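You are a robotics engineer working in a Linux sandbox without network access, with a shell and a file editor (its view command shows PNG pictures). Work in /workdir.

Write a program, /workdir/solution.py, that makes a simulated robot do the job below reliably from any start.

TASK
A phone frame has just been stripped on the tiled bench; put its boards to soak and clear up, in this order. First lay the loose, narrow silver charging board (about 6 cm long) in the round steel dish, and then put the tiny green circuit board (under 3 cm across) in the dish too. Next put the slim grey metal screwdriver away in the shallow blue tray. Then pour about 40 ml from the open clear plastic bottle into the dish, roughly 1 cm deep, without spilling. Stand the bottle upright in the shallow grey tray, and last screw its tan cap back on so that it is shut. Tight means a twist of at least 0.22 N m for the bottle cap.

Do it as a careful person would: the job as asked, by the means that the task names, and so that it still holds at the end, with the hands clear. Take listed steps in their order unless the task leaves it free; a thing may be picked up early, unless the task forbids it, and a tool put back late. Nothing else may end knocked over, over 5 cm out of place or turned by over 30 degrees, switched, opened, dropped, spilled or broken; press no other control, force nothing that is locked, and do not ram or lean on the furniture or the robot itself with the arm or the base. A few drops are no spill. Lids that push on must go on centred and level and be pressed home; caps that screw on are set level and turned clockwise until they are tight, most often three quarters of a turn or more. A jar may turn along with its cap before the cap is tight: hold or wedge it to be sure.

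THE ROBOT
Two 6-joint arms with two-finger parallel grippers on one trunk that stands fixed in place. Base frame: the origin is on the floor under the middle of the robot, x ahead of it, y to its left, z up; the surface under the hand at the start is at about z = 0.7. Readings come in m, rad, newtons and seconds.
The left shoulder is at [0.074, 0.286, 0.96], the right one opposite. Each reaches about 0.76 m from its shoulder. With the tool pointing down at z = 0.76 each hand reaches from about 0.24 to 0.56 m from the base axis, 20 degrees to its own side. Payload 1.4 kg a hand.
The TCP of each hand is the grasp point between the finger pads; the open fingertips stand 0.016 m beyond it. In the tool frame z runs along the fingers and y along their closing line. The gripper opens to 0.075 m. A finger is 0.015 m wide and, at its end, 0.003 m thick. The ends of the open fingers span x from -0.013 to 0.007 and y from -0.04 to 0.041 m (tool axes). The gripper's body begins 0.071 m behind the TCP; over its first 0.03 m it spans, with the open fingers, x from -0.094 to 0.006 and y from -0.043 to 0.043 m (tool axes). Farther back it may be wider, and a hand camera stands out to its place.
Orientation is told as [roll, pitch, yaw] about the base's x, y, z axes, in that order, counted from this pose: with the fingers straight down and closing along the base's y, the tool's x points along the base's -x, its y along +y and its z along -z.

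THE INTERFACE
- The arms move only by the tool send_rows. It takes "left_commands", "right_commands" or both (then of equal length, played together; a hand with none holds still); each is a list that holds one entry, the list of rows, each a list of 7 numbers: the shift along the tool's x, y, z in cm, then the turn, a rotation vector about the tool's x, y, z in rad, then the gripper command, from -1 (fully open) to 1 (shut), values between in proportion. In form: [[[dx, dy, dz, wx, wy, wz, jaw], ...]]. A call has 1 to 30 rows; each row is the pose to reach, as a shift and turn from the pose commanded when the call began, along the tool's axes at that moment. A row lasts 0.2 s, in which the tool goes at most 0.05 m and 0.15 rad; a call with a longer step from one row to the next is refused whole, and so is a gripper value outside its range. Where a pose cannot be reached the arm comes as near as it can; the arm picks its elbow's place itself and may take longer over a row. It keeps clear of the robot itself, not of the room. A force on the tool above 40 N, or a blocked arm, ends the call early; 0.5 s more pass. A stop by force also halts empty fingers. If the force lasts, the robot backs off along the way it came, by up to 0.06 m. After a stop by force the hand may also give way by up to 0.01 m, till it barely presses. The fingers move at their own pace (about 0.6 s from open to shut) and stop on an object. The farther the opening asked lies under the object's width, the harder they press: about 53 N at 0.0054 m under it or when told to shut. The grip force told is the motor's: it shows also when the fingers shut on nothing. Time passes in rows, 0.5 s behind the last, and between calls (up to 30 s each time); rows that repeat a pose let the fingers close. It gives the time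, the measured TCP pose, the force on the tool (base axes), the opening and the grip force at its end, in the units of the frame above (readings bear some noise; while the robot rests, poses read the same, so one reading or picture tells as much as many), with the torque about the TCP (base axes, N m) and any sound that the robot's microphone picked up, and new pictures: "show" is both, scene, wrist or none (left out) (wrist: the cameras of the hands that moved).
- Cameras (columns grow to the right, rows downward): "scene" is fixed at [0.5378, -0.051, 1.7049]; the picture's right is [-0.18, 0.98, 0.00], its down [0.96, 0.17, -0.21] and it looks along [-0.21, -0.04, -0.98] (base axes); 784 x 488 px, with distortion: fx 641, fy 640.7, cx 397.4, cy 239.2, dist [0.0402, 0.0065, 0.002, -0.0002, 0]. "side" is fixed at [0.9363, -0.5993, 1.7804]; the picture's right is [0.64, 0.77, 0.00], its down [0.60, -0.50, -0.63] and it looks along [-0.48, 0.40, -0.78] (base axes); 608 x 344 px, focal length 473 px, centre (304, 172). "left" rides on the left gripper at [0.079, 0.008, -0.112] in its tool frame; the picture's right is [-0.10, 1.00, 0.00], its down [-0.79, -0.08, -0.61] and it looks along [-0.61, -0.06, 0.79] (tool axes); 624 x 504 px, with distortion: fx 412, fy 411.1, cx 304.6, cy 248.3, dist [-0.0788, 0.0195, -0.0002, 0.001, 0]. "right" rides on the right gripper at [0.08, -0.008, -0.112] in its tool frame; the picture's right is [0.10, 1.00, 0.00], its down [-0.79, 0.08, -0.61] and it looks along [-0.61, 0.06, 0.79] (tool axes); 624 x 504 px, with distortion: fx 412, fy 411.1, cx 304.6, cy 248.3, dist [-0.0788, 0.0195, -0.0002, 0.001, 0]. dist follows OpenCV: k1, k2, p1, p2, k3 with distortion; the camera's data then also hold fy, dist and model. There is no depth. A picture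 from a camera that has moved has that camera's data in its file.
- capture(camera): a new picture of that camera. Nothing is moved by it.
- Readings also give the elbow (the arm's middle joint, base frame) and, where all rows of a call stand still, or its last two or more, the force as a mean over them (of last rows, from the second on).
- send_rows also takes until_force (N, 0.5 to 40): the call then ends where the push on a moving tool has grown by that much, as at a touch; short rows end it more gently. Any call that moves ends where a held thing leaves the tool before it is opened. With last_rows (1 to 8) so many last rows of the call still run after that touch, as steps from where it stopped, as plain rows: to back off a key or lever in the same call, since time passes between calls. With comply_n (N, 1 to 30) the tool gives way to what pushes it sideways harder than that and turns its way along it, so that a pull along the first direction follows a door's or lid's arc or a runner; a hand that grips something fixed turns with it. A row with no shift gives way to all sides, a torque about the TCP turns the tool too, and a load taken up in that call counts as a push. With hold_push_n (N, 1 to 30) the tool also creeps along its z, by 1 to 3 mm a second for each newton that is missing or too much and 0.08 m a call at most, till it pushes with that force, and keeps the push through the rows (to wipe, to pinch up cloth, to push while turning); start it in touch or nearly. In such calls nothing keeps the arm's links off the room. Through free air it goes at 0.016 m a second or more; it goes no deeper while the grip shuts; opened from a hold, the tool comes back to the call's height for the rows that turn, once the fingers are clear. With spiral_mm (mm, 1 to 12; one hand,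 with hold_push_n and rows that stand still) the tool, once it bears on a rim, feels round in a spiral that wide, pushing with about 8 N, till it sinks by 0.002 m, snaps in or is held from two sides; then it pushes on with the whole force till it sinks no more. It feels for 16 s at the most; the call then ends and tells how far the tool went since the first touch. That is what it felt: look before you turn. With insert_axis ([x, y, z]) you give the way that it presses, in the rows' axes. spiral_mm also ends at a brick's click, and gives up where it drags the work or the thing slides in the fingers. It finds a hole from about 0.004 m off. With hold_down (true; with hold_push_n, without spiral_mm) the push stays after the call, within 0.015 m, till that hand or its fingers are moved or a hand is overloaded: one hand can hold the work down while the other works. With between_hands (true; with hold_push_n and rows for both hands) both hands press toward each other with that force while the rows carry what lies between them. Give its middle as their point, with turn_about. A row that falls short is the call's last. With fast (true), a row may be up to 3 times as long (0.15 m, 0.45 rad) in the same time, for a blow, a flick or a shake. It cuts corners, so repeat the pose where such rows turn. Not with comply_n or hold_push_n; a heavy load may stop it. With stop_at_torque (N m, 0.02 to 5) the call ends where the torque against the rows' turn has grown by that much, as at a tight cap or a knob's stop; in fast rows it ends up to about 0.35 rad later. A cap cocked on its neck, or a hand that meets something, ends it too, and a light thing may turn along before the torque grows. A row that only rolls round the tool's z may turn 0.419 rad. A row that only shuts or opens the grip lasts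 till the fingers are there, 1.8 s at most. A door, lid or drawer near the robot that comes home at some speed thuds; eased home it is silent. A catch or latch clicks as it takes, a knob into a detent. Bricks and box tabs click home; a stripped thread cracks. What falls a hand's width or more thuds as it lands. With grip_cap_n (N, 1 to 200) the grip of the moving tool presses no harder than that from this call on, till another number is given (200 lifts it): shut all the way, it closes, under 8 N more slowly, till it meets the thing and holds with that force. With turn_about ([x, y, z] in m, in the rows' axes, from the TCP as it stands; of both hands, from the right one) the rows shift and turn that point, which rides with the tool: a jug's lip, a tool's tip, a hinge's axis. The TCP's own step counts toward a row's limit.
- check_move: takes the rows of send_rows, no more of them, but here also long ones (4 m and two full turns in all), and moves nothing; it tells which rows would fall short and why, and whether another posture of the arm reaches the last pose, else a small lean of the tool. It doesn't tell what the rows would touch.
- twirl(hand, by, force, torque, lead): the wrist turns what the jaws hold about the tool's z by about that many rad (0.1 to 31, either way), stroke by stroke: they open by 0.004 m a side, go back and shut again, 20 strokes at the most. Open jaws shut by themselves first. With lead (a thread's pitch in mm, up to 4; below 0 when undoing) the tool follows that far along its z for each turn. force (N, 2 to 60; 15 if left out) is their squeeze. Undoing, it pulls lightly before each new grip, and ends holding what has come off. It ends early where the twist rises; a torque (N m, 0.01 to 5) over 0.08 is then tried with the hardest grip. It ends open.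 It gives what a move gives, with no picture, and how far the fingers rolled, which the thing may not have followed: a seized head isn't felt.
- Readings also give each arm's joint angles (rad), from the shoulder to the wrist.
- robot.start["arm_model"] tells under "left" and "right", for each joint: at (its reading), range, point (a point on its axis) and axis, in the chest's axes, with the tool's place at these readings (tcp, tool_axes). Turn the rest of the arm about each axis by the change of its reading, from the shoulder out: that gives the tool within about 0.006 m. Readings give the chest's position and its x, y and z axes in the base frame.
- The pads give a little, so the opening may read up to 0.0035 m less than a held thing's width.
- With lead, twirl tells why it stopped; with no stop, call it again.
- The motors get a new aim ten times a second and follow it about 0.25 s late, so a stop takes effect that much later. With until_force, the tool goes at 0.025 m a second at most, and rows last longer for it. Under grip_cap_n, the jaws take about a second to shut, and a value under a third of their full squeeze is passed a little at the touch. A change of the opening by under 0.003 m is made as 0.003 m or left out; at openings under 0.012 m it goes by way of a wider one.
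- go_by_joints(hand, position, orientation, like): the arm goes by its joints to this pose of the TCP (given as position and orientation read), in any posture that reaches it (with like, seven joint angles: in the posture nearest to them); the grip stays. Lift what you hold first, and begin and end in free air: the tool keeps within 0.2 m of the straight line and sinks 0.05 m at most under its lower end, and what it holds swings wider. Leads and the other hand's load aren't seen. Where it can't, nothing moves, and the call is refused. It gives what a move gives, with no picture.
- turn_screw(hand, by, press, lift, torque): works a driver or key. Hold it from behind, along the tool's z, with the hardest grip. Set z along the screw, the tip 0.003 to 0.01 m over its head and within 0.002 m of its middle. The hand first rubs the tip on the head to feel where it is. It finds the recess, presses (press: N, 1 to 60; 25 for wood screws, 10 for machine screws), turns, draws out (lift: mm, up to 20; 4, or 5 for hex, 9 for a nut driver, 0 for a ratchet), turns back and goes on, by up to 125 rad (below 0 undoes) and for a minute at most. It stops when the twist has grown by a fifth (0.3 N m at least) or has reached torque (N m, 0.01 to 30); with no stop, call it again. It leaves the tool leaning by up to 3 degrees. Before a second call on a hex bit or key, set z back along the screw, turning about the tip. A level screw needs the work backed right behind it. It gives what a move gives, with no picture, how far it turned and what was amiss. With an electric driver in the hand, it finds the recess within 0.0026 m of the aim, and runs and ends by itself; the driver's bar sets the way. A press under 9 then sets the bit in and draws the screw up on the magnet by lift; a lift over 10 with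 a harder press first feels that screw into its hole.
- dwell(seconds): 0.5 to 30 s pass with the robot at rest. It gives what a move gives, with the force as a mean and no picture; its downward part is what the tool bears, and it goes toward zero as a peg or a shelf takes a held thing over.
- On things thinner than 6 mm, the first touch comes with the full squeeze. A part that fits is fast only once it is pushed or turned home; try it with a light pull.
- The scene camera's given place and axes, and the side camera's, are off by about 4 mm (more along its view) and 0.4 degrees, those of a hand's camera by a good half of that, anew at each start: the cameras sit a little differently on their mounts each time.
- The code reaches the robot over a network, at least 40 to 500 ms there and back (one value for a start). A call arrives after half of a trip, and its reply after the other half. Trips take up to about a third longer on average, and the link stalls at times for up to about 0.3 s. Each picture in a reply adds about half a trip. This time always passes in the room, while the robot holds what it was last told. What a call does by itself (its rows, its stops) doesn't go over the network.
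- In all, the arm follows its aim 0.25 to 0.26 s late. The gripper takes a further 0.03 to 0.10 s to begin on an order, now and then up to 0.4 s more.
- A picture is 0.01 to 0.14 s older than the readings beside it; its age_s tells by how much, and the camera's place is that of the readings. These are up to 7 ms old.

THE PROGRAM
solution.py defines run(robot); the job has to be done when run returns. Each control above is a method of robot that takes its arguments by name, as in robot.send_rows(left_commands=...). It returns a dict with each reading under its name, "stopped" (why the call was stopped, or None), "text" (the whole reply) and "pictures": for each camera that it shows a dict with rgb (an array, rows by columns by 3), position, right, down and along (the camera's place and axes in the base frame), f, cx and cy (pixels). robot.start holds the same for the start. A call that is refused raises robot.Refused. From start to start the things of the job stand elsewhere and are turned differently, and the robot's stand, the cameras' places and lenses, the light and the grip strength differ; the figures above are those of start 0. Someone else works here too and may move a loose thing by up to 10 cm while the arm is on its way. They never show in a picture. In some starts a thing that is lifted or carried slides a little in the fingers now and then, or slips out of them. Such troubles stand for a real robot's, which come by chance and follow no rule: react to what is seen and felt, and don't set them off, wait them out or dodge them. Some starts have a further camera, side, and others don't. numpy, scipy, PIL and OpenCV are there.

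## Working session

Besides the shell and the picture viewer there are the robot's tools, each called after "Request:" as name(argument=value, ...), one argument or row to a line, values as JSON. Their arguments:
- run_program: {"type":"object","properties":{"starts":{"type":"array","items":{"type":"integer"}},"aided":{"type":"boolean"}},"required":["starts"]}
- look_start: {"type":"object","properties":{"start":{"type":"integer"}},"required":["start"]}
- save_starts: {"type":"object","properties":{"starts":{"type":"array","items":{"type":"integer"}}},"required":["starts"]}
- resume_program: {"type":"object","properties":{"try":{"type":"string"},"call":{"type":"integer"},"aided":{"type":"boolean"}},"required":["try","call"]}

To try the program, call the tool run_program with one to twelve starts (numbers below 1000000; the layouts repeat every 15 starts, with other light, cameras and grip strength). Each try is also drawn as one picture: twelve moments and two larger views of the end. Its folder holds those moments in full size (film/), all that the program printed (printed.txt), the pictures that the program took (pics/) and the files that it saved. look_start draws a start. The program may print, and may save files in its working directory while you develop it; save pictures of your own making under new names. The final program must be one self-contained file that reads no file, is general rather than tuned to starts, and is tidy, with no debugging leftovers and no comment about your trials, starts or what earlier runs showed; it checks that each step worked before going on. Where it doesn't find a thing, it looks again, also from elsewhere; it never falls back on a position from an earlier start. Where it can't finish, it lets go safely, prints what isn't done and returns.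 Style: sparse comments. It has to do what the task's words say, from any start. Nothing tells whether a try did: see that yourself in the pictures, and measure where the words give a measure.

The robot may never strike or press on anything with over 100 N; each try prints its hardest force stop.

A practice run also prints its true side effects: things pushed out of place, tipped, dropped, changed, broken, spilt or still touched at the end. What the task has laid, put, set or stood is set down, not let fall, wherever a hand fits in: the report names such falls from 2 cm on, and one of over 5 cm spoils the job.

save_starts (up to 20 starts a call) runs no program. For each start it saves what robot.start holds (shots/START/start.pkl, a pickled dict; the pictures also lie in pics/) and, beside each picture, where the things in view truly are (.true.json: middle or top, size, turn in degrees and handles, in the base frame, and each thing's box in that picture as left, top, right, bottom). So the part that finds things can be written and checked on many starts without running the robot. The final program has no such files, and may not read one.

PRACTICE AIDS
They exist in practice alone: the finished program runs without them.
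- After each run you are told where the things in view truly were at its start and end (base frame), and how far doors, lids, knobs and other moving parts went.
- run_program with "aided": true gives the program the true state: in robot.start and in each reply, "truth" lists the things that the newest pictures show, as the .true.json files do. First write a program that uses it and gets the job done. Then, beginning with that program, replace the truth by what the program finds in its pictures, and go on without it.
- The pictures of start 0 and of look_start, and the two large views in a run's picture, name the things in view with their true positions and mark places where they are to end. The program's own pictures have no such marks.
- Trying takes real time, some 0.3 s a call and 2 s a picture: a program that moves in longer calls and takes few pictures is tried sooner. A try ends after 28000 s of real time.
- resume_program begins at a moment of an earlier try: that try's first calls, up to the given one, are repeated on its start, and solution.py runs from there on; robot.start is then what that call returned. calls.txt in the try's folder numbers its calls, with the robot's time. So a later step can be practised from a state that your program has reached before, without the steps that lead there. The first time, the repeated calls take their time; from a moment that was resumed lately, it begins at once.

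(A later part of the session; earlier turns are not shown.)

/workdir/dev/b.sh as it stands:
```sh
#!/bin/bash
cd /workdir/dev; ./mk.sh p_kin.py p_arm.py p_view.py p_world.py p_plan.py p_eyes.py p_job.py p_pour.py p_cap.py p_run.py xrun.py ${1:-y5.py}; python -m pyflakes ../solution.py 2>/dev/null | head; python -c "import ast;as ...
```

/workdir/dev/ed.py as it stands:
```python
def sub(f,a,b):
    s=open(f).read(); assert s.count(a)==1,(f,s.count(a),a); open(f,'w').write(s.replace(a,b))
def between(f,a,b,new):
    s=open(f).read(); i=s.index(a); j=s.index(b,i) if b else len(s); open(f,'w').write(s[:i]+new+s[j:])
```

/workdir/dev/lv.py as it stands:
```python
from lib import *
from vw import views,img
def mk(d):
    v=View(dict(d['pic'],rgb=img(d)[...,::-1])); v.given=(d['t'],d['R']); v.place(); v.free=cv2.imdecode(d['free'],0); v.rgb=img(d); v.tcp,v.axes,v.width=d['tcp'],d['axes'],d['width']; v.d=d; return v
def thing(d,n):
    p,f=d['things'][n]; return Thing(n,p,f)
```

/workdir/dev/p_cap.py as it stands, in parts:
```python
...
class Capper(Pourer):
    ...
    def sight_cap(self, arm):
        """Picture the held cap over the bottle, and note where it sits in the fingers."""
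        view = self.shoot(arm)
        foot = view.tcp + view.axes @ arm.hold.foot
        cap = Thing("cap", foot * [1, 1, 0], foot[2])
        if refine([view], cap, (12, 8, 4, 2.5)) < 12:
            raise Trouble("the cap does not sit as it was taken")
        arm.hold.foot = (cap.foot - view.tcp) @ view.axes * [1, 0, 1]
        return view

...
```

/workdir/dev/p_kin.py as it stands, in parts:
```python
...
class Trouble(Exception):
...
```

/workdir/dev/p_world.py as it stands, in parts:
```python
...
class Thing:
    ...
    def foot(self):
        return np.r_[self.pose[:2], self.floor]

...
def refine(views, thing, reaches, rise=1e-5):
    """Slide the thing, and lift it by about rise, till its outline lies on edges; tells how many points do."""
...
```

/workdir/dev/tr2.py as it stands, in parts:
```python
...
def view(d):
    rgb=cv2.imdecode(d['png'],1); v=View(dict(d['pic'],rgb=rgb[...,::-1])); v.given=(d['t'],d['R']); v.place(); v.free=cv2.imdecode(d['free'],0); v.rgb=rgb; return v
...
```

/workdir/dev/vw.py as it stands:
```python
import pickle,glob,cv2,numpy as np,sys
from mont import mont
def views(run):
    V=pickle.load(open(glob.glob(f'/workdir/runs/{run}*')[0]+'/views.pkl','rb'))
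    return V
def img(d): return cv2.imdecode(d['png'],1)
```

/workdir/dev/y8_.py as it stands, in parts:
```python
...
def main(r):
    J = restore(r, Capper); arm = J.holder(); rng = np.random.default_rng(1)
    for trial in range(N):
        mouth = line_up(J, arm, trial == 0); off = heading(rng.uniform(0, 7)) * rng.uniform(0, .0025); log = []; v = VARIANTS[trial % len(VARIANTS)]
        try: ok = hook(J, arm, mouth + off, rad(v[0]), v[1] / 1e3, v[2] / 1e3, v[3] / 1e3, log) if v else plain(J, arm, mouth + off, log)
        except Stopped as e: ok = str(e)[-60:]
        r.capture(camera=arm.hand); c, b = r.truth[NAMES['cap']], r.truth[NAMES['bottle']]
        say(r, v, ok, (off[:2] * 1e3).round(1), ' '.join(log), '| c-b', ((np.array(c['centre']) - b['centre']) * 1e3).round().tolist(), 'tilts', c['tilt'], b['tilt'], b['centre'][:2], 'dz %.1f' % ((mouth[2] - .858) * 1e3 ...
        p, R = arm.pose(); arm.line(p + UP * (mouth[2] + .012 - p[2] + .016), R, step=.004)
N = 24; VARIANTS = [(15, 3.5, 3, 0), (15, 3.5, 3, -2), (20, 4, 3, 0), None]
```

```bash
cd /workdir/dev; cut -c1-170 p_view.py | awk '/#LOOKS/{f=1;print;next} /#END/{f=0} {if(!f)print}'; cat xrun.py y5.py nt.sh mk.sh
```

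```text
def rounded(length, width, radius):
    arcs = np.linspace(0, np.pi / 2, 9) + np.arange(4)[:, None] * np.pi / 2
    corners = np.array([[1, 1], [-1, 1], [-1, -1], [1, -1]]) * [length / 2 - radius, width / 2 - radius]
    return (corners[:, None] + radius * heading(arcs)[..., :2]).reshape(-1, 2)


def disc(radius):
    return rounded(2 * radius, 2 * radius, radius)


def along(line, count):
    """Evenly spaced points of a polyline, and its directions there."""
    way = np.r_[0, np.cumsum(norm(np.diff(line, axis=0), axis=1) + 1e-9)]
    at = (np.arange(count) + 0.5) / count * way[-1]
    before, points, after = (np.column_stack([np.interp(at + d, way, c) for c in line.T]) for d in (-3e-4, 0, 3e-4))
    return points, (after - before) / norm(after - before, axis=1)[:, None]


class Shape:
    """An outline, the height at which it shows, and the turn after which it looks the same."""

    def __init__(self, outline, height, period, taper=None, tall=0.0, wall=0.0):
        self.outline, self.height, self.period = np.array(outline, float), height, rad(period)
        self.taper, self.wall, self.top = taper, wall, max(height, tall)
        self.levels = np.array([0.1, 0.4, 0.7]) * tall if tall else [height]
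        self.radius = norm(self.outline, axis=1).max()
        self.step = 0.003 if self.radius > 0.06 else 0.002 if tall else 0.0015
        self.half = int((self.radius + 0.016) / self.step)
        closed = np.c_[self.outline, np.zeros(len(self.outline))][np.r_[:len(self.outline), 0]]
        self.points, self.tangents = along(closed, int(np.clip(self.radius * 1600, 48, 100)))
        self.normals = np.cross(self.tangents, UP)

    @functools.cache
    def stamps(self, yaw):
        """Kernels that average over the outline's directions, its inside and its surroundings."""
        M, size = turn_about(UP, yaw)[:2].T, (2 * self.half + 1,) * 2
        rim, body = np.zeros(size, complex), np.zeros(size, np.uint8)
        points, normals, weights = self.points, self.normals, np.ones(len(self.points)) / len(self.points)
        length, width = self.outline.max(0)
        if length > 3 * width:
            # A slim thing's sides end with it, unlike a joint between tiles.
            x, y = grid(np.outer([-1, 1], length + np.linspace(0.004, 0.014, 8)), [-width, width])
            points, normals = np.r_[points, np.c_[x, y, 0 * x]], np.r_[normals, heading(0 * x + np.pi / 2)]
            weights = np.r_[weights, 0 * x - 0.7 / len(x)]
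        np.add.at(rim, tuple(np.int32(np.round(points @ M / self.step + self.half)).T), (normals @ M @ [1, 1j]) ** 2 * weights)
        cv2.fillPoly(body, [np.int32((self.outline @ M[:2] / self.step + self.half)[:, ::-1] * 16)], 1, shift=4)
        depth = (cv2.distanceTransform(body, cv2.DIST_L2, 5) - cv2.distanceTransform(1 - body, cv2.DIST_L2, 5)) * self.step
        inside, around = depth > min(0.004, depth.max() / 3), (depth < -0.005) & (depth > -0.014)
        return [np.float32(kernel) for kernel in (rim.real, rim.imag, inside / inside.sum(), around / around.sum())]


CHIP = [(12.6, -12.3), (14.2, 5.9), (10.8, 11.5), (-8.2, 12.3), (-13.4, 4.3), (-14.2, -1.3), (-8.4, -1.5), (-7.4, -7.7), (0.6, -11.3)]
DRIVER = [(-49.5, -4.2), (17, -4.2), (21.5, -2.8), (30.5, -2.2), (30.5, -0.8), (49.5, -0.8)]
BOTTLE = np.array([(35.1, 0, 50), (35.1, 0, 103), (28, 0, 118), (12.2, 0, 133), (12.2, 0, 156)]) / 1000
SHAPES = {
    "blue tray": Shape(rounded(0.1889, 0.1291, 0.012), 0.0234, 180, taper=0.0043, wall=0.007),
    "grey tray": Shape(rounded(0.1883, 0.1285, 0.012), 0.0234, 180, taper=0.0043, wall=0.007),
    "phone": Shape(rounded(0.1494, 0.0717, 0.0096), 0.0044, 180, taper=0),
    "dish": Shape(disc(0.0433), 0.0318, 0, wall=0.007),
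    "can": Shape(disc(0.027), 0.02, 0, tall=0.14),
    "bottle": Shape(disc(0.0355), 0.02, 0, tall=0.156),
    "chip": Shape(np.array(CHIP) / 1000, 0.001, 360),
    "cap": Shape(disc(0.016), 0.022, 0, taper=0),
    "charger": Shape(rounded(0.062, 0.016, 0.003), 0.002, 180),
    "screwdriver": Shape(np.array(DRIVER + [(x, -y) for x, y in DRIVER[::-1]]) / 1000, 0.004, 360),
}
#LOOKS
#END


def ramp(value, low, high):
    return np.clip((value - low) / (high - low), 0, 1)


class View:
    """A picture as log brightness, blueness and greenness, with the pose of its camera."""

    MIX = np.array([[0.33, 0.34, 0.33], [-1, 0, 1], [-0.5, 1, -0.5]], np.float32)

    def __init__(self, picture):
        light = np.log(cv2.GaussianBlur(picture["rgb"].astype(np.float32), (0, 0), 0.7) + 10)
        self.image = light @ self.MIX.T
        self.free = np.ones(light.shape[:2], np.uint8)
        self.focus = np.array([picture["f"], picture.get("fy", picture["f"])])
        self.centre = np.array([picture["cx"], picture["cy"]])
        self.dist = np.array(picture.get("dist", np.zeros(5)))
        self.t = np.array(picture["position"], float)
        self.R = nearest_rotation(np.column_stack([picture["right"], picture["down"], picture["along"]]))
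        self.given, self.arm, self.matches = (self.t, self.R), None, []
        self.noise, self.spread = np.zeros(6), np.repeat([0.005, rad(0.45)], 3)
        cv2.rectangle(self.free, (0, 0), self.free.shape[::-1], 0, 7)
        self.place()

    def tint(self):
        """The bench's colour in this picture."""
        pixels = self.project(np.moveaxis(np.mgrid[0.25:0.7:0.005, -0.45:0.45:0.005, BENCH:BENCH + 0.1], 0, -1)[:, :, 0])
        colours = self.sample(pixels)[self.shows(pixels)]
        colours = colours[colours[:, 1] <= np.percentile(colours[:, 1], 60)] if len(colours) else np.zeros((1, 3))
        return np.float32([np.percentile(colours[:, 0], 75), *np.median(colours[:, 1:], 0)])

    def place(self):
        self.t, self.R = self.given[0] + self.noise[:3], turn(self.noise[3:]) @ self.given[1]

    def project(self, points):
        c = (points - self.t) @ self.R
        x, y = np.moveaxis(np.clip(c[..., :2] / np.maximum(c[..., 2:], 1e-3), -1.3, 1.3), -1, 0)
        k1, k2, p1, p2, k3 = self.dist
        r = x * x + y * y
        scale = 1 + r * (k1 + r * (k2 + r * k3))
        bent = [x * scale + 2 * p1 * x * y + p2 * (r + 2 * x * x), y * scale + 2 * p2 * x * y + p1 * (r + 2 * y * y)]
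        return np.stack(bent, -1) * self.focus + self.centre

    def shows(self, pixels):
        return map_coordinates(self.free, [pixels[..., 1], pixels[..., 0]], order=0) > 0

    def sample(self, pixels, image=None):
        u = pixels.astype(np.float32)
        image = self.image if image is None else image
        return cv2.remap(image, u[..., 0], u[..., 1], cv2.INTER_LINEAR, borderMode=cv2.BORDER_REPLICATE)

    def cover(self, mask, points, margin, value=0):
        hull = cv2.convexHull(np.int32(np.round(self.project(points))))
        cv2.fillConvexPoly(mask, hull, value)
        return cv2.polylines(mask, [hull], True, 0, 2 * margin + 1)

    def hide(self, centres, radii):
        for pixel, radius in zip(self.project(centres), radii * self.focus[0] / ((centres - self.t) @ self.R[:, 2])):
            cv2.circle(self.free, np.int32(pixel), int(radius) + 3, 0, -1)

    def slopes(self, points, shift):
        return (self.project(points + shift * 1e-4) - self.project(points)) / 1e-4

    def match(self, points, tangents, reach, polarity=None):
        """Which of the points have an edge within reach pixels, that edge's pixel, and its normal."""
        pixels, way = self.project(points), self.slopes(points, tangents)
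        way /= norm(way, axis=1)[:, None] + 1e-9
        normals, steps = way[:, ::-1] * [1, -1], np.arange(-reach - 0.75, reach + 0.8, 0.25)
        lines = pixels[:, None] + steps[:, None] * normals[:, None]
        profile = sum(self.sample(lines + side * way[:, None]) for side in (-1.5, 0, 1.5)) / 3
        change = profile[:, 6:] - profile[:, :-6]
        strength = norm(change, axis=2) if polarity is None else change @ polarity
        peak = np.pad((strength[:, 1:-1] >= strength[:, 2:]) & (strength[:, 1:-1] >= strength[:, :-2]), [(0, 0), (1, 1)])
        strength = strength * peak
        best = (strength * np.exp(-0.5 * (steps[3:-3] / reach) ** 2)).argmax(1)
        rows = np.arange(len(points))
        good = (strength[rows, best] > 0.03) & self.shows(pixels) & self.shows(lines[rows, best + 3])
        return good, lines[rows, best + 3][good], normals[good]

    def misfit(self, points, pixels, normals):
        """Distances to matched edges in pixels, and their change for a shift of the points."""
        gain = np.stack([(self.slopes(points, axis) * normals).sum(1) for axis in np.eye(3)], 1)
        return ((self.project(points) - pixels) * normals).sum(1), gain

    def without(self, things):
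        """The usable pixels, less these things; a tray's floor stays."""
        free = self.free.copy()
        for thing in things:
            shape = thing.shape
            rims = [thing.carry(shape.points + UP * z) for z in (0, shape.top)]
            if ((np.vstack(rims) - self.t) @ self.R[:, 2]).min() < 0.01:
                continue
            clear = np.ones_like(free)
            self.cover(clear, np.vstack(rims), 3)
            if "tray" in thing.name:
                inner = [thing.carry(shape.points - shape.normals * 0.008 + UP * z) for z in (0, shape.top)]
                clear |= np.bitwise_and(*[self.cover(np.zeros_like(free), rim, 1, 1) for rim in inner])
            free &= clear
        return free

    def bench_front(self):
        """The x at which the bench begins: the farthest of the strong steps that run right across."""
        x = np.arange(0.14, 0.42, 0.002)
        pixels = self.project(np.dstack(np.broadcast_arrays(x[:, None], np.arange(-0.3, 0.4, 0.004), BENCH)))
        plan = median_filter(self.sample(pixels), (9, 1, 1))
        steps = np.ma.median(np.ma.array(norm(plan[4:] - plan[:-4], axis=2), mask=~self.shows(pixels[2:-2])), 1).filled(0)
        return x[2:-2][steps > 0.75 * steps.max()].max() - 0.002

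    def cues(self, low, high, z, step, free):
        """Cue maps of the level plane at height z, rows along x and columns along y."""
        x, y = np.meshgrid(*(np.arange(a, b, step) for a, b in zip(low, high)), indexing="ij")
        pixels = self.project(np.dstack([x, y, np.full(x.shape, z)]))
        seen = self.sample(pixels, free) > 0
        if seen.sum() < 200:
            return None
        zoom = np.median(norm(np.diff(pixels, axis=1), axis=2)[seen[:, 1:]])
        plan = self.sample(pixels, cv2.GaussianBlur(self.image, (0, 0), max(zoom * 0.4, 0.1)))
        shade, blue, green = np.moveaxis(plan - self.tint, 2, 0)
        slope = (cv2.Sobel(plan, -1, 0, 1) + 1j * cv2.Sobel(plan, -1, 1, 0)) / 8
        edge = slope[..., 0] ** 2 + 0.5 * slope[..., 1] ** 2 + slope[..., 2] ** 2
        grain = 9 * np.median(abs(edge[seen]))
        faint, sharp = (edge / (abs(edge) + max(min(grain, 0.03 ** 2), least ** 2)) for least in (0.014, 0.05))
        level = np.uint8(np.clip(np.where(seen, shade, np.median(shade[seen])) * 60 + 180, 0, 255))
        light = shade + 3 - cv2.medianBlur(level, int(0.025 / step) * 2 + 1) / 60
        maps = dict(blue=ramp(blue, 0.6, 1.0), grey=ramp(blue, 0.05, 0.2) - ramp(blue, 0.6, 1.0), tan=ramp(-blue, 0, 0.12),
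                    green=ramp(green, 0.03, 0.14) * ramp(-blue, -0.6, -0.4), red=ramp(-green, 0.2, 0.4),
                    dark=ramp(-light, 0.08, 0.5), bright=ramp(light, 0.05, 0.3), black=ramp(-shade, 0.5, 1.1),
                    busy=abs(faint), sharp=abs(sharp), hidden=0 * light, edge=faint, hard=sharp)
        return {name: np.where(seen, m, name == "hidden") for name, m in maps.items()}, np.dstack([x, y])

    def scores(self, name, low, high, free):
        """For each place in the box, how well the thing fits there, and its pose."""
        shape, (bias, rim, inside, around) = SHAPES[name], LOOKS[name]
        pad, layers = shape.half * shape.step, 0
        for z in shape.levels:
            found = self.cues(np.subtract(low, pad), np.add(high, pad), BENCH + z, shape.step, free)
            if found is None:
                return np.array([-9.0]), np.zeros((1, 3))
            maps, places = found
            edge, *areas = (sum(weight * maps[cue] for cue, weight in cues.items()) + 0 * maps["busy"] for cues in (rim, inside, around))
            layers += np.float32([edge.real, edge.imag, *areas]) / len(shape.levels)
        best, yaws = np.full(places.shape[:2], -99.0), np.zeros(places.shape[:2])
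        for yaw in np.linspace(0, shape.period, int(shape.period * shape.radius / shape.step / 2.6) + 1, endpoint=False):
            score = sum(cv2.filter2D(layer, -1, kernel) for layer, kernel in zip(layers, shape.stamps(yaw)))
            yaws[score > best], best = yaw, np.maximum(score, best)
        core = np.s_[shape.half:-shape.half, shape.half:-shape.half]
        return best[core].ravel() + bias, np.dstack([places, yaws])[core].reshape(-1, 3)


FINGER_EDGE = np.array([[-32.5, -0.5, -25], [-5.9, -0.5, 12.5], [6.5, -0.5, 12.5], [6.5, 2, 12.5], [6.5, 6.6, -13.6], [6.5, 19.9, -45]]) / 1000
FINGER_BULK = np.vstack([FINGER_EDGE, [[-0.056, 0, -0.058], [0.0065, 0.024, -0.058]]])


def finger(points, side, width):
    return (points + [0, width / 2, 0]) * [1, side, 1]


class HandView(View):
    """A picture from a hand's camera, placed by the arm's calibration."""

    def __init__(self, picture, arm):
        self.q, self.play, self.width = arm.q, arm.play, arm.width
        super().__init__(picture)
        self.arm, self.spread = arm, np.repeat([0.0004, rad(0.06)], 3)
        self.place()
        for side in (-1, 1):
            self.cover(self.free, self.tcp + finger(FINGER_BULK, side, self.width) @ self.axes.T, 6)
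        self.free[int(0.73 * len(self.free)):] = 0

    def place(self):
        arm = self.arm
        if arm:
            p, R, A, P = arm.forward(self.q + arm.error(self.q, self.play))
            holder = R @ turn(arm.twist)
            eye, self.axes = holder @ arm.eye, turn(self.noise[3:]) @ holder
            self.t, self.R = p + eye + arm.shift + self.noise[:3], self.axes @ arm.lens
            self.tcp = self.t - self.axes @ arm.eye
            joints, zero = np.vstack([np.cross(A, p + eye - P).T, A.T]), np.zeros((3, 6))
            self.moves = np.hstack([joints - np.vstack([arm.home, zero]), joints * arm.load(self.q),
                                    np.vstack([np.cross(R.T, eye).T, R]), np.eye(6, 3)])


import pickle, time, traceback
deg = np.degrees
np.set_printoptions(precision=4, suppress=True, linewidth=160)
NAMES = {'bottle': 'alcohol bottle', 'blue tray': 'blue board tray', 'grey tray': 'grey scrap tray', 'cap': 'bottle cap', 'charger': 'charging board', 'chip': 'small circuit board', 'screwdriver': 'grey precision screwdriver', 'dish': 'steel alcohol dish', 'phone': 'stripped phone frame', 'can': 'empty red can'}
class Logged:
    def __init__(s, robot):
        s._r = robot; s.start = robot.start; s.Refused = robot.Refused; s.n = 0; s.truth = {}; s.t = 0; s.log = []; s.views = []; s.note(robot.start)
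    def note(s, o):
        s.t = o.get('t', s.t)
        for t in o.get('truth', []) or []: s.truth[t['name']] = dict(t, at=s.n)
    def __getattr__(s, name):
        def f(**k):
            o = getattr(s._r, name)(**k); s.n += 1; s.note(o); s.log.append((name, k, {a: b for a, b in o.items() if a != 'pictures'}))
            extra = [l for l in o['text'].split('\n') if not l.startswith(('t:', 'left_', 'right_', 'chest', 'left joints', 'right joints', 'taken', 'stops so far'))]
            if o.get('stopped') or extra: say(s, name, o.get('stopped'), extra)
            if name == 'capture': s.last = o['pictures'][k['camera']]
            return o
        return f
    def true(s, n):
        t = s.truth.get(NAMES[n])
        return None if t is None else np.array([*t['centre'][:2], rad(t['yaw'] + 90 * (n == 'charger'))])
NOTES = open('notes.txt', 'w')
def say(r, *a): print('[%d %.0fs]' % (r.n, r.t), *a, file=NOTES, flush=True)
def miss(r, th):
    t = r.true(th.name)
    if t is None: return '%s %s' % (th.pose[:2].round(3), deg(th.pose[2]).round())
    per = th.shape.period
    return 'err %s %s' % (((th.pose[:2] - t[:2]) * 1e3).round(1), deg((th.pose[2] - t[2] + per / 2) % per - per / 2).round() if per else '')
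def spy(J, r):
    def keep(view, tag):
        r.views.append(dict(n=r.n, tag=tag, label=r.__dict__.get('label'), time=r.t, view=view, png=cv2.imencode('.png', r.last['rgb'][..., ::-1])[1], pic={k: v for k, v in r.last.items() if k != 'rgb'}, truth={k: dict(v) for k, v in r.truth.items()}, things={k: (t.pose.copy(), t.floor) for k, t in J.things.items()}))
    def wrapm(name, after):
        if not hasattr(J, name): return
        f = getattr(J, name)
        def g(*a, **k):
            o = f(*a, **k); after(o, *a, **k); return o
        setattr(J, name, g)
    wrapm('shoot', lambda v, arm: keep(v, arm.hand))
    wrapm('overhead', lambda v: keep(v, 'scene'))
    def surveyed(o):
        bad = [n + ' ' + (miss(r, J.things[n]) if n in J.things else 'MISSING') for n in SHAPES if n not in J.finished and (n not in J.things or r.true(n) is not None and norm(J.things[n].pose[:2] - r.true(n)[:2]) > .012)]
        if bad and r.n > 5: say(r, 'survey', bad)
    wrapm('survey', surveyed)
    wrapm('calibrate', lambda o: say(r, 'calib', *[deg(a.offset).round(1) for a in J.arms], 'eye', *[((a.eye - a.told_eye) * 1e3).round(1) for a in J.arms], 'noise', np.sort([norm(d['view'].noise[:3]) * 1e3 for d in r.views[1:]])[-3:].round(1), len(r.views) - 1, miss(r, J.things['dish'])))
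    wrapm('look', lambda th, arm, name, *a, **k: say(r, 'look', arm.hand, name, miss(r, th)))
    wrapm('look_at_bottle', lambda f, views, span: say(r, 'bottle', miss(r, J.things['bottle']), 'dz %.1f' % ((f[2] - J.things['bottle'].floor) * 1e3)))
    wrapm('drag', lambda o, *a: say(r, 'dragged', a))
    wrapm('pick', lambda arm, *a: arm and say(r, 'picked', arm.hold.name, 'w', arm.width, 'lean', deg(np.arcsin(-arm.pose()[1][2, 0])).round()))
    def lies(o, name, home):
        c = J.interior(home) - J.before; c = cv2.GaussianBlur(norm(c - np.median(c, (0, 1)), axis=2), (0, 0), 1.5)
        say(r, 'lies', name, o, 'mm2', (c > .12).sum(), 'seen', name in J.things, r.truth and tt(r, name))
    wrapm('lies_in', lies)
    _p = print
    globals()['print'] = lambda *a, **k: _p(*a, **k) if k else (_p(*a), say(r, '>>>', *a))
    return wrapm, keep
real_run = run
def save(r):
    out = []
    for d in r.views:
        v = d.pop('view'); v.place(); d.update(t=v.t, R=v.R, free=cv2.imencode('.png', v.free)[1], tcp=getattr(v, 'tcp', None), axes=getattr(v, 'axes', None), width=getattr(v, 'width', None)); out.append(d)
    pickle.dump(out, open('views.pkl', 'wb')); pickle.dump(r.log, open('calls.pkl', 'wb')); pickle.dump(r.start, open('start.pkl', 'wb'))
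def run(robot):
    r = Logged(robot)
    try: main(r)
    except Exception: traceback.print_exc(file=__import__('sys').stdout)
    finally: save(r)
def tt(r, *names): return [(n, r.truth[NAMES[n]]['centre'], r.truth[NAMES[n]].get('tilt'), r.truth[NAMES[n]]['yaw']) for n in names if NAMES[n] in r.truth and r.truth[NAMES[n]]['at'] == r.n]
def main(r):
    global Capper
    J = Capper(r); wrapm, keep = spy(J, r)
    def rel():
        c, b = r.truth[NAMES['cap']], r.truth[NAMES['bottle']]
        return 'cap-bottle', ((np.array(c['centre']) - b['centre']) * 1e3).round().tolist(), 'yaw b %s c-b %s' % (b['yaw'], (c['yaw'] - b['yaw']) % 360), 'tilts', c['tilt'], b['tilt']
    def shot(arm, label):
        r.label = label; v = J.shoot(arm); r.label = None; return v
    global depth_in
    _d = depth_in
    def depth_in(*a):
        o = _d(*a); say(r, 'depth %.1f' % (o * 1e3), 'tilt %.1f' % deg(J.tilt), 'ml %.0f' % (o * ML_PER_M)); return o
    _t = J.twist
    def twist(arm, centre, first, last, *a, **k):
        try: _t(arm, centre, first, last, *a, **k)
        finally:
            if k:
                txt = 'twist %.0f..%.0f at %.0f m %.2f z %.1f' % (deg(first), deg(last), deg(wrap(bearing(-arm.pose()[1][:, 0]) - bearing(centre - arm.base))), arm.value('moment')[2], (arm.pose()[0][2] - .016 - r.mouth[2]) * 1e3)
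                if r.truth: J.overhead(); shot(arm, 'twist')
                say(r, txt, *(rel() if r.truth else ()))
    J.twist = twist
    wrapm('tighten', lambda o: r.truth and (J.overhead(), say(r, 'tight', o, *rel())))
    global next_try
    _n = next_try
    def next_try(m):
        o = _n(m); say(r, 'probe', (o[:2] * 1e3).round(1), 'missed', [(x[:2] * 1e3).round(1) for x in m[-1:]]); return o
    wrapm('seat_cap', lambda o, arm: setattr(r, 'mouth', o) or r.truth and (shot(arm, 'seated'), say(r, 'seated', *rel(), (arm.hold.foot * 1e3).round(1))))
    wrapm('look_across', lambda o, v: say(r, 'across', miss(r, J.things['bottle'])))
    wrapm('stand', lambda o: say(r, 'stood', tt(r, 'bottle', 'grey tray')))
    def held(v, arm):
        t = arm.hold and r.truth.get(NAMES[arm.hold.name])
        if t and t['at'] == r.n:
            p, R = arm.pose(); c = p + R @ (arm.hold.foot + arm.hold.axes[:, 2] * SHAPES[arm.hold.name].top / 2); say(r, 'held', arm.hold.name, ((t['centre'] - c) * 1e3).round(), 'tilt', t['tilt'], 'vs %.0f' % deg(np.arccos((R @ arm.hold.axes)[2, 2].clip(-1, 1))))
    wrapm('shoot', held)
    _w = J.watch
    def watch(arm, d):
        v = _w(arm, d); o = J.other(arm)
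        if r.truth and (J.tilt < rad(89) or J.poured > 30): held(v, o)
        return v
    J.watch = watch
    Capper = lambda robot: J
    real_run(r)
#!/bin/bash
for d in /workdir/runs/$1*; do echo == $(basename $d); cut -c1-${W:-170} $d/notes.txt | grep -v "MISSING'\]" | grep -v "depth 0.0" | sed 's/; the commanded pose.*//; s/send_rows stopped in//' | awk '{k=$0; sub(/^\[[^]]*\]/,"",k); if (k ~ /HELPED|survey/ && seen[k]++) next; print}' | grep -Ev "${X:-zzzz}"; done
#!/bin/bash
cd /workdir/dev; cat "$@" > ../solution.py
```

```bash
cd /workdir/dev; cat p_pour.py
```

```text
LIP = np.array([0.012, 0, 0.156])
TILTS, LIP_HEIGHTS = rad([60, 75, 85, 95, 105, 118]), [0.135, 0.095, 0.074, 0.066, 0.064, 0.064]
ROLLS = rad([100, 50, 0, -50, -100])
BACK_OFF = 0.09
DOSE, ML_PER_M = 40, 4700
ML_PER_DEGREE = rad([96, 100, 104, 108, 118]), [12, 9, 5.5, 3.5, 1.5]
DEPTHS = np.arange(-24, 88) * 0.00025


def depth_in(before, after, known):
    """The liquid's depth, from two unrolled pictures of the dish's far wall and its depth in the first.

    Refraction lifts the floor's edge, which tells the depth roughly; the top of the bluer band tells it closely."""
    old, new = (np.gradient(np.exp(wall[..., 0]), axis=0)[12:] for wall in (before, after))
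    lift = np.argmax([(old[:36] * new[k:k + 36]).sum() / norm(new[k:k + 36]) for k in range(24)])
    rough = known + (DEPTHS[lift] - DEPTHS[0]) / 0.37
    steps = np.correlate(np.median((after - before)[..., 1], 1), np.repeat([0.1, -0.1], 10), "same") * (abs(DEPTHS - rough) < 0.003)
    return DEPTHS[steps.argmax()] if steps.max() > 0.025 and lift > 2 else rough


class Pourer(Tidier):
    """Pours with one hand while the other hand's camera watches the level."""

    def __init__(self, robot):
        super().__init__(robot)
        self.poured, self.tilt = 0, rad(88)

    def tilted(self, hold, tilt, toward, spin):
        """The tool's pose that keeps the bottle's lip over the dish."""
        frame = turn_about(UP, toward) @ turn_about([0, 1.0, 0], tilt)
        lip = self.things["dish"].foot + UP * np.interp(tilt, TILTS, LIP_HEIGHTS) - heading(toward) * 0.008
        return hold.tool(lip - frame @ LIP, frame @ turn_about(UP, spin))

    def choose_pour(self, arm, hold):
        toward, spin = grid(rad(np.arange(0, 360, 10)), rad(np.arange(-100, 101, 10)))
        balls = np.vstack([hand_balls(0.07), hold.balls])
        cost = 0.4 * abs(spin) + np.mean([self.strain(arm, *self.tilted(hold, tilt, toward, spin), balls, ["bottle"], [0])
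                                          for tilt in TILTS], 0)
        return cost.min(), toward[cost.argmin()], spin[cost.argmin()]

    def capping_strain(self, arm, feet):
        return np.mean([self.strain(arm, feet + UP * LIP[2], tool_axes(bearing(feet - arm.base) + roll), hand_balls(0.04), ["bottle", "cap"])
                        for roll in ROLLS], 0)

    def choose_stand(self, arm, hold):
        """Where in the grey tray the bottle can be stood, let go of, and capped from above."""
        x, y = grid(np.linspace(-0.04, 0.04, 5), [-0.01, 0, 0.01])
        feet = self.things["grey tray"].carry(np.c_[x, y, 0 * x + FLOORS["grey tray"]])
        spot, yaw = grid(range(len(x)), rad(np.arange(0, 360, 10)))
        p, R = hold.tool(feet[spot], turn_about(UP, yaw))
        cost = (5 * abs(x) + 20 * abs(y) + 2 * np.min([self.capping_strain(each, feet) for each in self.arms], 0))[spot]
        cost += self.strain(arm, p, R, hand_balls(FULL_OPENING), ["bottle"], [0, CARRY, -R[:, :, 2] * BACK_OFF])
        return cost.min(), p[cost.argmin()], R[cost.argmin()]

    def choose_clasp(self, bottle):
        """The arm and tool pose for taking the bottle by its sides."""
        least, best = np.inf, None
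        for arm, lean, height in itertools.product(self.arms, rad([58, 65]), (0.075, 0.085)):
            yaw = bearing(bottle.foot - arm.base) + rad(np.arange(-60, 61, 5))
            p, R = np.tile(bottle.foot + UP * height, (len(yaw), 1)), tool_axes(yaw, lean)
            cost = self.strain(arm, p, R, hand_balls(FULL_OPENING), ["bottle"], [0, UP * 0.015, -R[:, :, 2] * BACK_OFF])
            k = (cost + 0.3 * norm(arm.reach(p, R)[0] - arm.q, axis=1) + 0.3 * abs(yaw - yaw.mean())).argmin()
            if cost[k] < least:
                hold = Hold(bottle, p[k], R[k])
                total = cost[k] + self.choose_pour(arm, hold)[0] + self.choose_stand(arm, hold)[0]
                least, best = (total, (arm, p[k], R[k])) if total < least else (least, best)
        if not best:
            raise Trouble("no hand can get at the bottle")
        return best

    def look_at_bottle(self, views, span):
        """Fit the bottle's outline from first guesses up to span round its last place."""
        old, shifts = self.things["bottle"], np.arange(-span, span + 1e-6, 0.01)
        guesses = [old.shifted([x, y, 0]) for x in shifts for y in shifts]
        counts = [refine(views, guess, (12, 6, 2.5), 0.002) for guess in guesses]
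        if max(counts) < 70 * len(views):
            self.doubts.append(old)
            raise Trouble("the bottle is not where it was seen")
        found = guesses[np.argmax(counts)]
        self.things["bottle"] = old.shifted(found.pose - old.pose)
        return found.foot

    def look_across(self, view):
        """Correct the bottle's place only across the line of sight."""
        bottle, seen = self.things["bottle"], copy.copy(self.things["bottle"])
        refine([view], seen, (12, 6, 2.5), 0.002)
        across = heading(bearing(bottle.foot - view.t) + np.pi / 2)
        bottle.pose = bottle.pose + across * np.clip((seen.foot - bottle.foot) @ across, -0.006, 0.006)

    def clasp(self, arm, p, R, just_seen=False):
        """Close in on the bottle by sight, since it only just fits between the fingers."""
        arm.jaw, back, grasp = -1.0, -R[:, 2] * BACK_OFF, p - self.things["bottle"].foot
        self.go(arm, p + back, R)
        for share, span in ((1, 0.03), (0.7, 0.01)):
            arm.line(p + back * share, R)
            if just_seen:
                self.look_across(self.shoot(arm))
            else:
                self.look_at_bottle([self.shoot(arm)], span)
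            p = self.things["bottle"].foot + grasp
            arm.line(p + back * share, R)
        arm.settle(p + back * 0.6, R, 0.0006)
        arm.line(p, R, step=0.005)
        arm.grip(0, rows=4, grip_cap_n=200)
        if not 0.06 < arm.width < 0.072:
            raise Trouble("the bottle is not between the fingers")

    def unclasp(self, arm):
        arm.grip(FULL_OPENING)
        p, R = arm.pose()
        arm.line(p - R[:, 2] * BACK_OFF, R, step=0.006)

    def take_bottle(self):
        self.need("bottle", "dish", "grey tray")
        arm, p, R = self.choose_clasp(self.things["bottle"])
        self.clasp(arm, p, R)
        p, R = arm.pose()
        arm.hold = Hold(self.things.pop("bottle"), p, R)
        arm.line(p + UP * 0.015, R, step=0.004)
        arm.line(p + UP * 0.015 - R[:, 2] * BACK_OFF / 2, R, step=0.008)
        return arm

    def choose_watch(self, arm, pourer):
        """A pose from which the free hand sees the dish's far wall, low enough for the liquid to show."""
        dish = self.things["dish"]
        yaw, roll, slope, distance = grid(rad(np.arange(0, 360, 15)), rad(np.arange(-90, 91, 30)), rad([30, 35, 42]), [0.22, 0.26, 0.3, 0.34, 0.38])
        sight = heading(yaw) * np.cos(slope)[:, None] - UP * np.sin(slope)[:, None]
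        R = turn(sight * roll[:, None]) @ tool_axes(yaw, np.arccos(-GAZE[0]) - slope)
        eyes = dish.foot + UP * 0.02 - sight * distance[:, None]
        p = eyes - R @ arm.eye
        cost = self.strain(arm, p, R, hand_balls(FULL_OPENING), shifts=[0]) + 6 * distance + 2 * slope + 0.1 * abs(roll)
        rays = np.linspace(dish.foot + UP * 0.012 + heading(yaw + np.array([[-0.7], [0], [0.7]])) * 0.038, eyes, 30)
        gaps = [thing.distance(rays) for thing in self.things.values() if thing is not dish]
        gaps.append(self.distance_to(pourer, rays, self.claims[pourer][:1]) - 0.007)
        cost = np.where(np.min(gaps, (0, 1, 2)) > 0, cost + 0.1 / (p[:, 0] - 0.16).clip(1e-3), np.inf)
        k = cheapest(cost, "the free hand cannot watch the dish")
        return p[k], R[k]

    def prepare_pour(self, arm):
        """Bring both hands into place, so far apart that the robot will not halt them with the bottle tilted."""
        watcher = self.other(arm)
        for _ in range(5):
            dish, (cost, *way) = self.things["dish"], self.choose_pour(arm, arm.hold)
            cheapest(cost, "the dish is out of the bottle's reach")
            self.claims = {arm: [arm.solve(*self.tilted(arm.hold, tilt, *way)) for tilt in TILTS]}
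            watcher.jaw = -1.0
            self.go(watcher, *self.choose_watch(watcher, arm))
            if norm(self.look(watcher, "dish").foot - dish.foot) < 0.012:
                self.go(arm, *self.tilted(arm.hold, TILTS[0], *way))
                poses, way_over = [self.tilted(arm.hold, tilt, *way) for tilt in TILTS], watcher.pose()[0] - dish.foot
                if not arm.is_hindered([arm.solve(p + way_over / norm(way_over) * 0.015, R) for p, R in poses]):
                    return way
                self.apart += 0.012
        raise Trouble("the hands cannot take up their places at the dish")

    def watch(self, arm, dish):
        """The dish's far wall, unrolled into rows of equal depth; the rim is fitted anew, as a resting arm creeps."""
        view, last = self.shoot(arm), dish.foot
        if refine([view], dish, (6, 4, 2.5)) < 30 or norm(dish.foot - last) > 0.006:
            raise Trouble("the dish is no longer under the bottle")
        z, around = np.meshgrid(DEPTHS + FLOORS["dish"], np.linspace(-0.7, 0.7, 70), indexing="ij")
        wall = heading(bearing(dish.foot - view.t) + around) * (0.0368 + 0.18 * z)[..., None] + UP * z[..., None]
        return view.sample(view.project(dish.foot + wall))

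    def pour(self):
        """Let out a little at a time, tilting back in between, since only still liquid shows its level."""
        arm = self.holder() or self.take_bottle()
        if "dish" not in self.things:
            self.need("dish")
        way, watcher = self.prepare_pour(arm), self.other(arm)
        seen, known = copy.copy(self.things["dish"]), self.poured / ML_PER_M
        before = self.watch(watcher, seen)
        for _ in range(16):
            if self.poured > DOSE - 2.5 or self.tilt >= TILTS[-1]:
                break
            tilt = min(self.tilt + rad(min(24, DOSE - self.poured) / np.interp(self.tilt, *ML_PER_DEGREE)), TILTS[-1])
            path = [arm.solve(*self.tilted(arm.hold, each, *way)) for each in tilt - (tilt - TILTS[0]) * np.linspace(1, 0, 26) ** 2]
            try:
                arm.follow(path)
                self.tilt = tilt
                self.robot.dwell(seconds=3)
                arm.follow(path[::-2] + path[:1])
            except Stopped:
                arm.glide(path[:1], 0.6)
                if not arm.holds:
                    raise
            self.robot.dwell(seconds=1.5)
            self.poured = depth_in(before, self.watch(watcher, seen), known) * ML_PER_M
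        self.claims = {}
        if self.poured < 0.8 * DOSE:
            print(f"Not done in full: only about {self.poured:.0f} ml came out of the bottle.")
        return True

    def stand(self):
        arm = self.holder() or self.take_bottle()
        for _ in range(2):
            cost, p, R = self.choose_stand(arm, arm.hold)
            cheapest(cost, "the grey tray is out of the bottle's reach")
            self.go(arm, p + CARRY, R)
            view, tray = self.overhead(), self.things["grey tray"].foot[:2]
            scores, poses = view.scores("grey tray", tray - 0.11, tray + 0.11, view.free)
            if norm(poses[scores.argmax(), :2] - tray) < 0.012:
                break
            self.need("grey tray")
        else:
            self.go(arm, p + CARRY, R)
        arm.line(p + UP * 0.015, R, step=0.008)
        arm.settle(p + UP * 0.015, R)
        arm.line(p, R, step=0.003, push=2)
        (p, R), hold, arm.hold = arm.pose(), arm.hold, None
        self.things["bottle"] = Thing("bottle", (p + R @ hold.foot) * [1, 1, 0], BENCH + FLOORS["grey tray"])
        self.unclasp(arm)
        self.look_at_bottle([self.shoot(arm)], 0.01)
        self.finished.add("bottle")
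        return True
```

```bash
cd /workdir/dev; cat ../runs/049*/notes.txt; cat ../runs/049*/printed.txt | tail -20; cat t34.py; cat t56.py; ls ../runs/049*/
```

```text
[13 540s] (15, 3.5, 3, 0) False [-2.1 -1. ] 3.1,8.3/1 4.0,0.5/1 -1.4,0.4/-1 -2.8,-3.7/-1 -3.8,-4.7/10 | c-b [1.0, -3.0, 89.0] tilts 2 0 [0.323, -0.246] dz 2.4
[26 564s] (15, 3.5, 3, -2) True [1.3 2. ] 3.4,9.3/2 3.2,-0.8/2 -2.1,-1.2/-1 -2.0,-6.4/0 0.7,-14.2/1 | c-b [0.0, 0.0, 79.0] tilts 1 0 [0.323, -0.246] dz 2.2
Traceback (most recent call last):
  File "solution.py", line 1679, in run
    try: main(r)
         ~~~~^^^
  File "solution.py", line 1726, in main
    mouth = line_up(J, arm, trial == 0); off = heading(rng.uniform(0, 7)) * rng.uniform(0, .0025); log = []; v = VARIANTS[trial % len(VARIANTS)]
  File "solution.py", line 1701, in line_up
    views = [self.sight_cap(arm)]
             ~~~~~~~~~~~~~~^^^^^
  File "solution.py", line 1469, in sight_cap
    raise Trouble("the cap does not sit as it was taken")
<run_path>.Trouble: the cap does not sit as it was taken
from lv import *
V={v['n']:v for v in views(sys.argv[1])}
ims=[]
for n in map(int,sys.argv[2:]):
    im=img(V[n]); ims.append(im)
cv2.imwrite('/tmp/a.png',np.hstack([cv2.resize(i,(624,504)) for i in ims]))
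from lib import *
import glob,re
for d in sorted(sum([glob.glob('/workdir/runs/%s*'%a) for a in sys.argv[1:]],[])):
    N=open(d+'/notes.txt').read(); C=pickle.load(open(d+'/calls.pkl','rb'))
    pr=[int(x) for x in re.findall(r'\[(\d+) \d+s\] probe',N)]; se=re.findall(r'\[(\d+) \d+s\] seated',N)
    if not se: continue
    se=int(se[-1]); h='left' if 'left_commands' in C[se-2][1] else 'right'
    P=lambda i:np.array(C[i-1][2][h+'_position'])*1e3; F=lambda i:np.array(C[i-1][2][h+'_contact_force'])
    O=lambda i:deg(C[i-1][2][h+'_orientation'])
    ref=P(se-2); print(d[-12:],h,'in at',ref,'before',(P(se-3)-ref).round(1),'after',(P(se-1)-ref).round(1),'Fz',F(se-2)[2],F(se-1)[2])
    for a,b in zip(pr,pr[1:]):
        i=min((i for i in range(a+1,b+1) if C[i-1][0]=='send_rows' and h+'_commands' in C[i-1][1]),key=lambda i:P(i)[2])
        print('     %d before'%i,(P(i-1)-ref).round(1),'miss',(P(i)-ref).round(1),'F',F(i),'ori',(O(i)-O(se-2)).round(1))
calls.pkl
calls.txt
film
film.png
notes.txt
pics
printed.txt
solution.py
start.pkl
views.pkl
```

```bash
cd /workdir/dev; python - <<'E'
from lv import *
V=views('049_start239') if False else views('049')
print([(v['n'],v['tag']) for v in V])
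E
ls ../runs/049*/pics; tail -8 ../runs/049*/calls.txt | cut -c1-200
```

```text
[]
231_right.json
231_right.png
233_right.json
233_right.png
236_right.json
236_right.png
243_right.json
243_right.png
246_right.json
246_right.png
248_right.json
248_right.png
257_right.json
257_right.png
260_right.json
260_right.png
212 557.4 s send_rows
213 559.6 s send_rows
214 562.3 s send_rows
215 564.2 s send_rows
216 564.4 s capture
217 566.7 s send_rows
218 571.1 s send_rows
219 571.3 s capture
```

```bash
cd /workdir/runs/049*/pics; python - <<'E'
import cv2,numpy as np
ims=[cv2.imread(n+'_right.png')[120:420,130:480] for n in ('246','248','257','260')]
cv2.imwrite('/tmp/a.png',np.hstack(ims))
E
```

```text
(no output)
```

View /tmp/a.png

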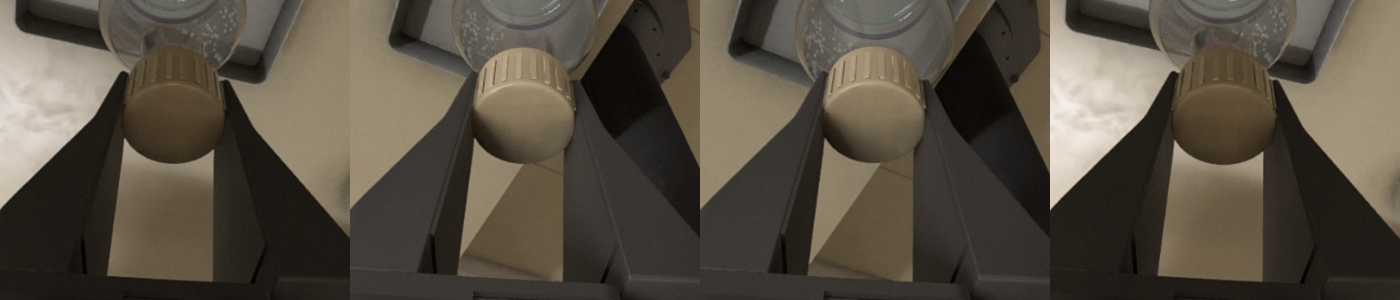

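```bash
cd /workdir/dev; python - <<'E'
from ed import *
sub('p_cap.py','''        if refine([view], cap, (12, 8, 4, 2.5)) < 12:
            raise Trouble("the cap does not sit as it was taken")
        arm.hold.foot = (cap.foot - view.tcp) @ view.axes * [1, 0, 1]
''','''        if refine([view], cap, (12, 8, 4, 2.5)) >= 12:
            arm.hold.foot[0] = (cap.foot - view.tcp) @ view.axes[:, 0]
''')
sub('y8_.py','N = 24; VARIANTS = [(15, 3.5, 3, 0), (15, 3.5, 3, -2), (20, 4, 3, 0), None]','N = 24; VARIANTS = [(15, 3.5, 3, -2), (15, 3.5, 3, -4), (22, 4, 4, -2)]')
sub('y8_.py',"'dz %.1f' % ((mouth[2] - .858) * 1e3))","'dz %.1f' % ((mouth[2] - .858) * 1e3), (arm.hold.foot * 1e3).round(1))")
E
cat st.py y8_.py > y8.py; ./b.sh y8.py
```

```text
(no output)
```

Request:
resume_program(
  try="048_start239",
  call=190,
  aided=true,
)

```text
start 239: the program ran to its end; ended at 1142 s after 337 calls; force stops 0; side effects: alcohol bottle/cap is still touched; picture: runs/050_start239/film.png
truly, at the start (base frame, m): charging board middle [0.371, 0.168, 0.702], turned -150.0 degrees; dish top [0.475, 0.025, 0.704], turned 95.0 degrees; small circuit board middle [0.458, 0.103, 0.701], turned 138.0 degrees; steel alcohol dish middle [0.475, 0.025, 0.716], turned 95.0 degrees; grey precision screwdriver middle [0.296, 0.19, 0.704], turned 115.0 degrees; board tray top [0.52, 0.24, 0.702], turned -90.0 degrees; alcohol bottle middle [0.69, -0.175, 0.778], turned 75.0 degrees; scrap tray top [0.329, -0.25, 0.702], turned 92.0 degrees; grey scrap tray middle [0.329, -0.25, 0.712], turned 92.0 degrees; bottle cap middle [0.34, 0.04, 0.711], turned -90.0 degrees; blue board tray middle [0.52, 0.24, 0.712], turned -90.0 degrees; foil tape strip middle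 [0.584, 0.038, 0.702], turned -90.0 degrees; stripped phone frame middle [0.6, 0.0, 0.703], turned -90.0 degrees; foil tape tail middle [0.604, 0.038, 0.702], turned to -0.2 degrees (shut 0.0, open 100.0); foil tape tail middle [0.62, 0.038, 0.702], turned to 0.2 degrees (shut 0.0, open 100.0)
truly, at the end (base frame, m): dish top [0.475, 0.025, 0.704], turned 95.0 degrees; steel alcohol dish middle [0.475, 0.025, 0.716], turned 95.0 degrees; grey precision screwdriver middle [0.518, 0.241, 0.706], turned 110.0 degrees; board tray top [0.524, 0.242, 0.702], turned -90.0 degrees; alcohol bottle middle [0.329, -0.248, 0.78], turned 127.0 degrees; scrap tray top [0.331, -0.251, 0.702], turned 92.0 degrees; bottle cap middle [0.329, -0.252, 0.889], turned -69.0 degrees; grey scrap tray middle [0.331, -0.251, 0.712], turned 92.0 degrees; narrow charger lead tip middle [0.593, -0.443, 0.703], turned 179.0 degrees; empty red can middle [0.566, 0.454, 0.768], turned -132.0 degrees; stripped phone frame middle [0.6, 0.0, 0.703], turned -90.0 degrees; wide charger lead tip middle [0.659, -0.418, 0.703], turned 135.0 degrees; foil tape strip middle [0.584, 0.038, 0.702], turned -90.0 degrees; foil tape tail middle [0.604, 0.038, 0.702], turned to -0.2 degrees (shut 0.0, open 100.0); blue board tray middle [0.524, 0.242, 0.712], turned -90.0 degrees; narrow white charger middle [0.659, -0.51, 0.726], turned -104.0 degrees
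truly, parts that move: foil tape tail turns from 0 (shut) to 100 (open) degrees: -0.2 at the start, -0.2 to -0.2 on the way, -0.2 at the end; foil tape tail turns from 0 (shut) to 100 (open) degrees: 0.2 at the start, 0.2 to 0.2 on the way, 0.2 at the end; foil tape tail turns from 0 (shut) to 100 (open) degrees: -0.2 at the start, -0.2 to -0.2 on the way, -0.2 at the end
```

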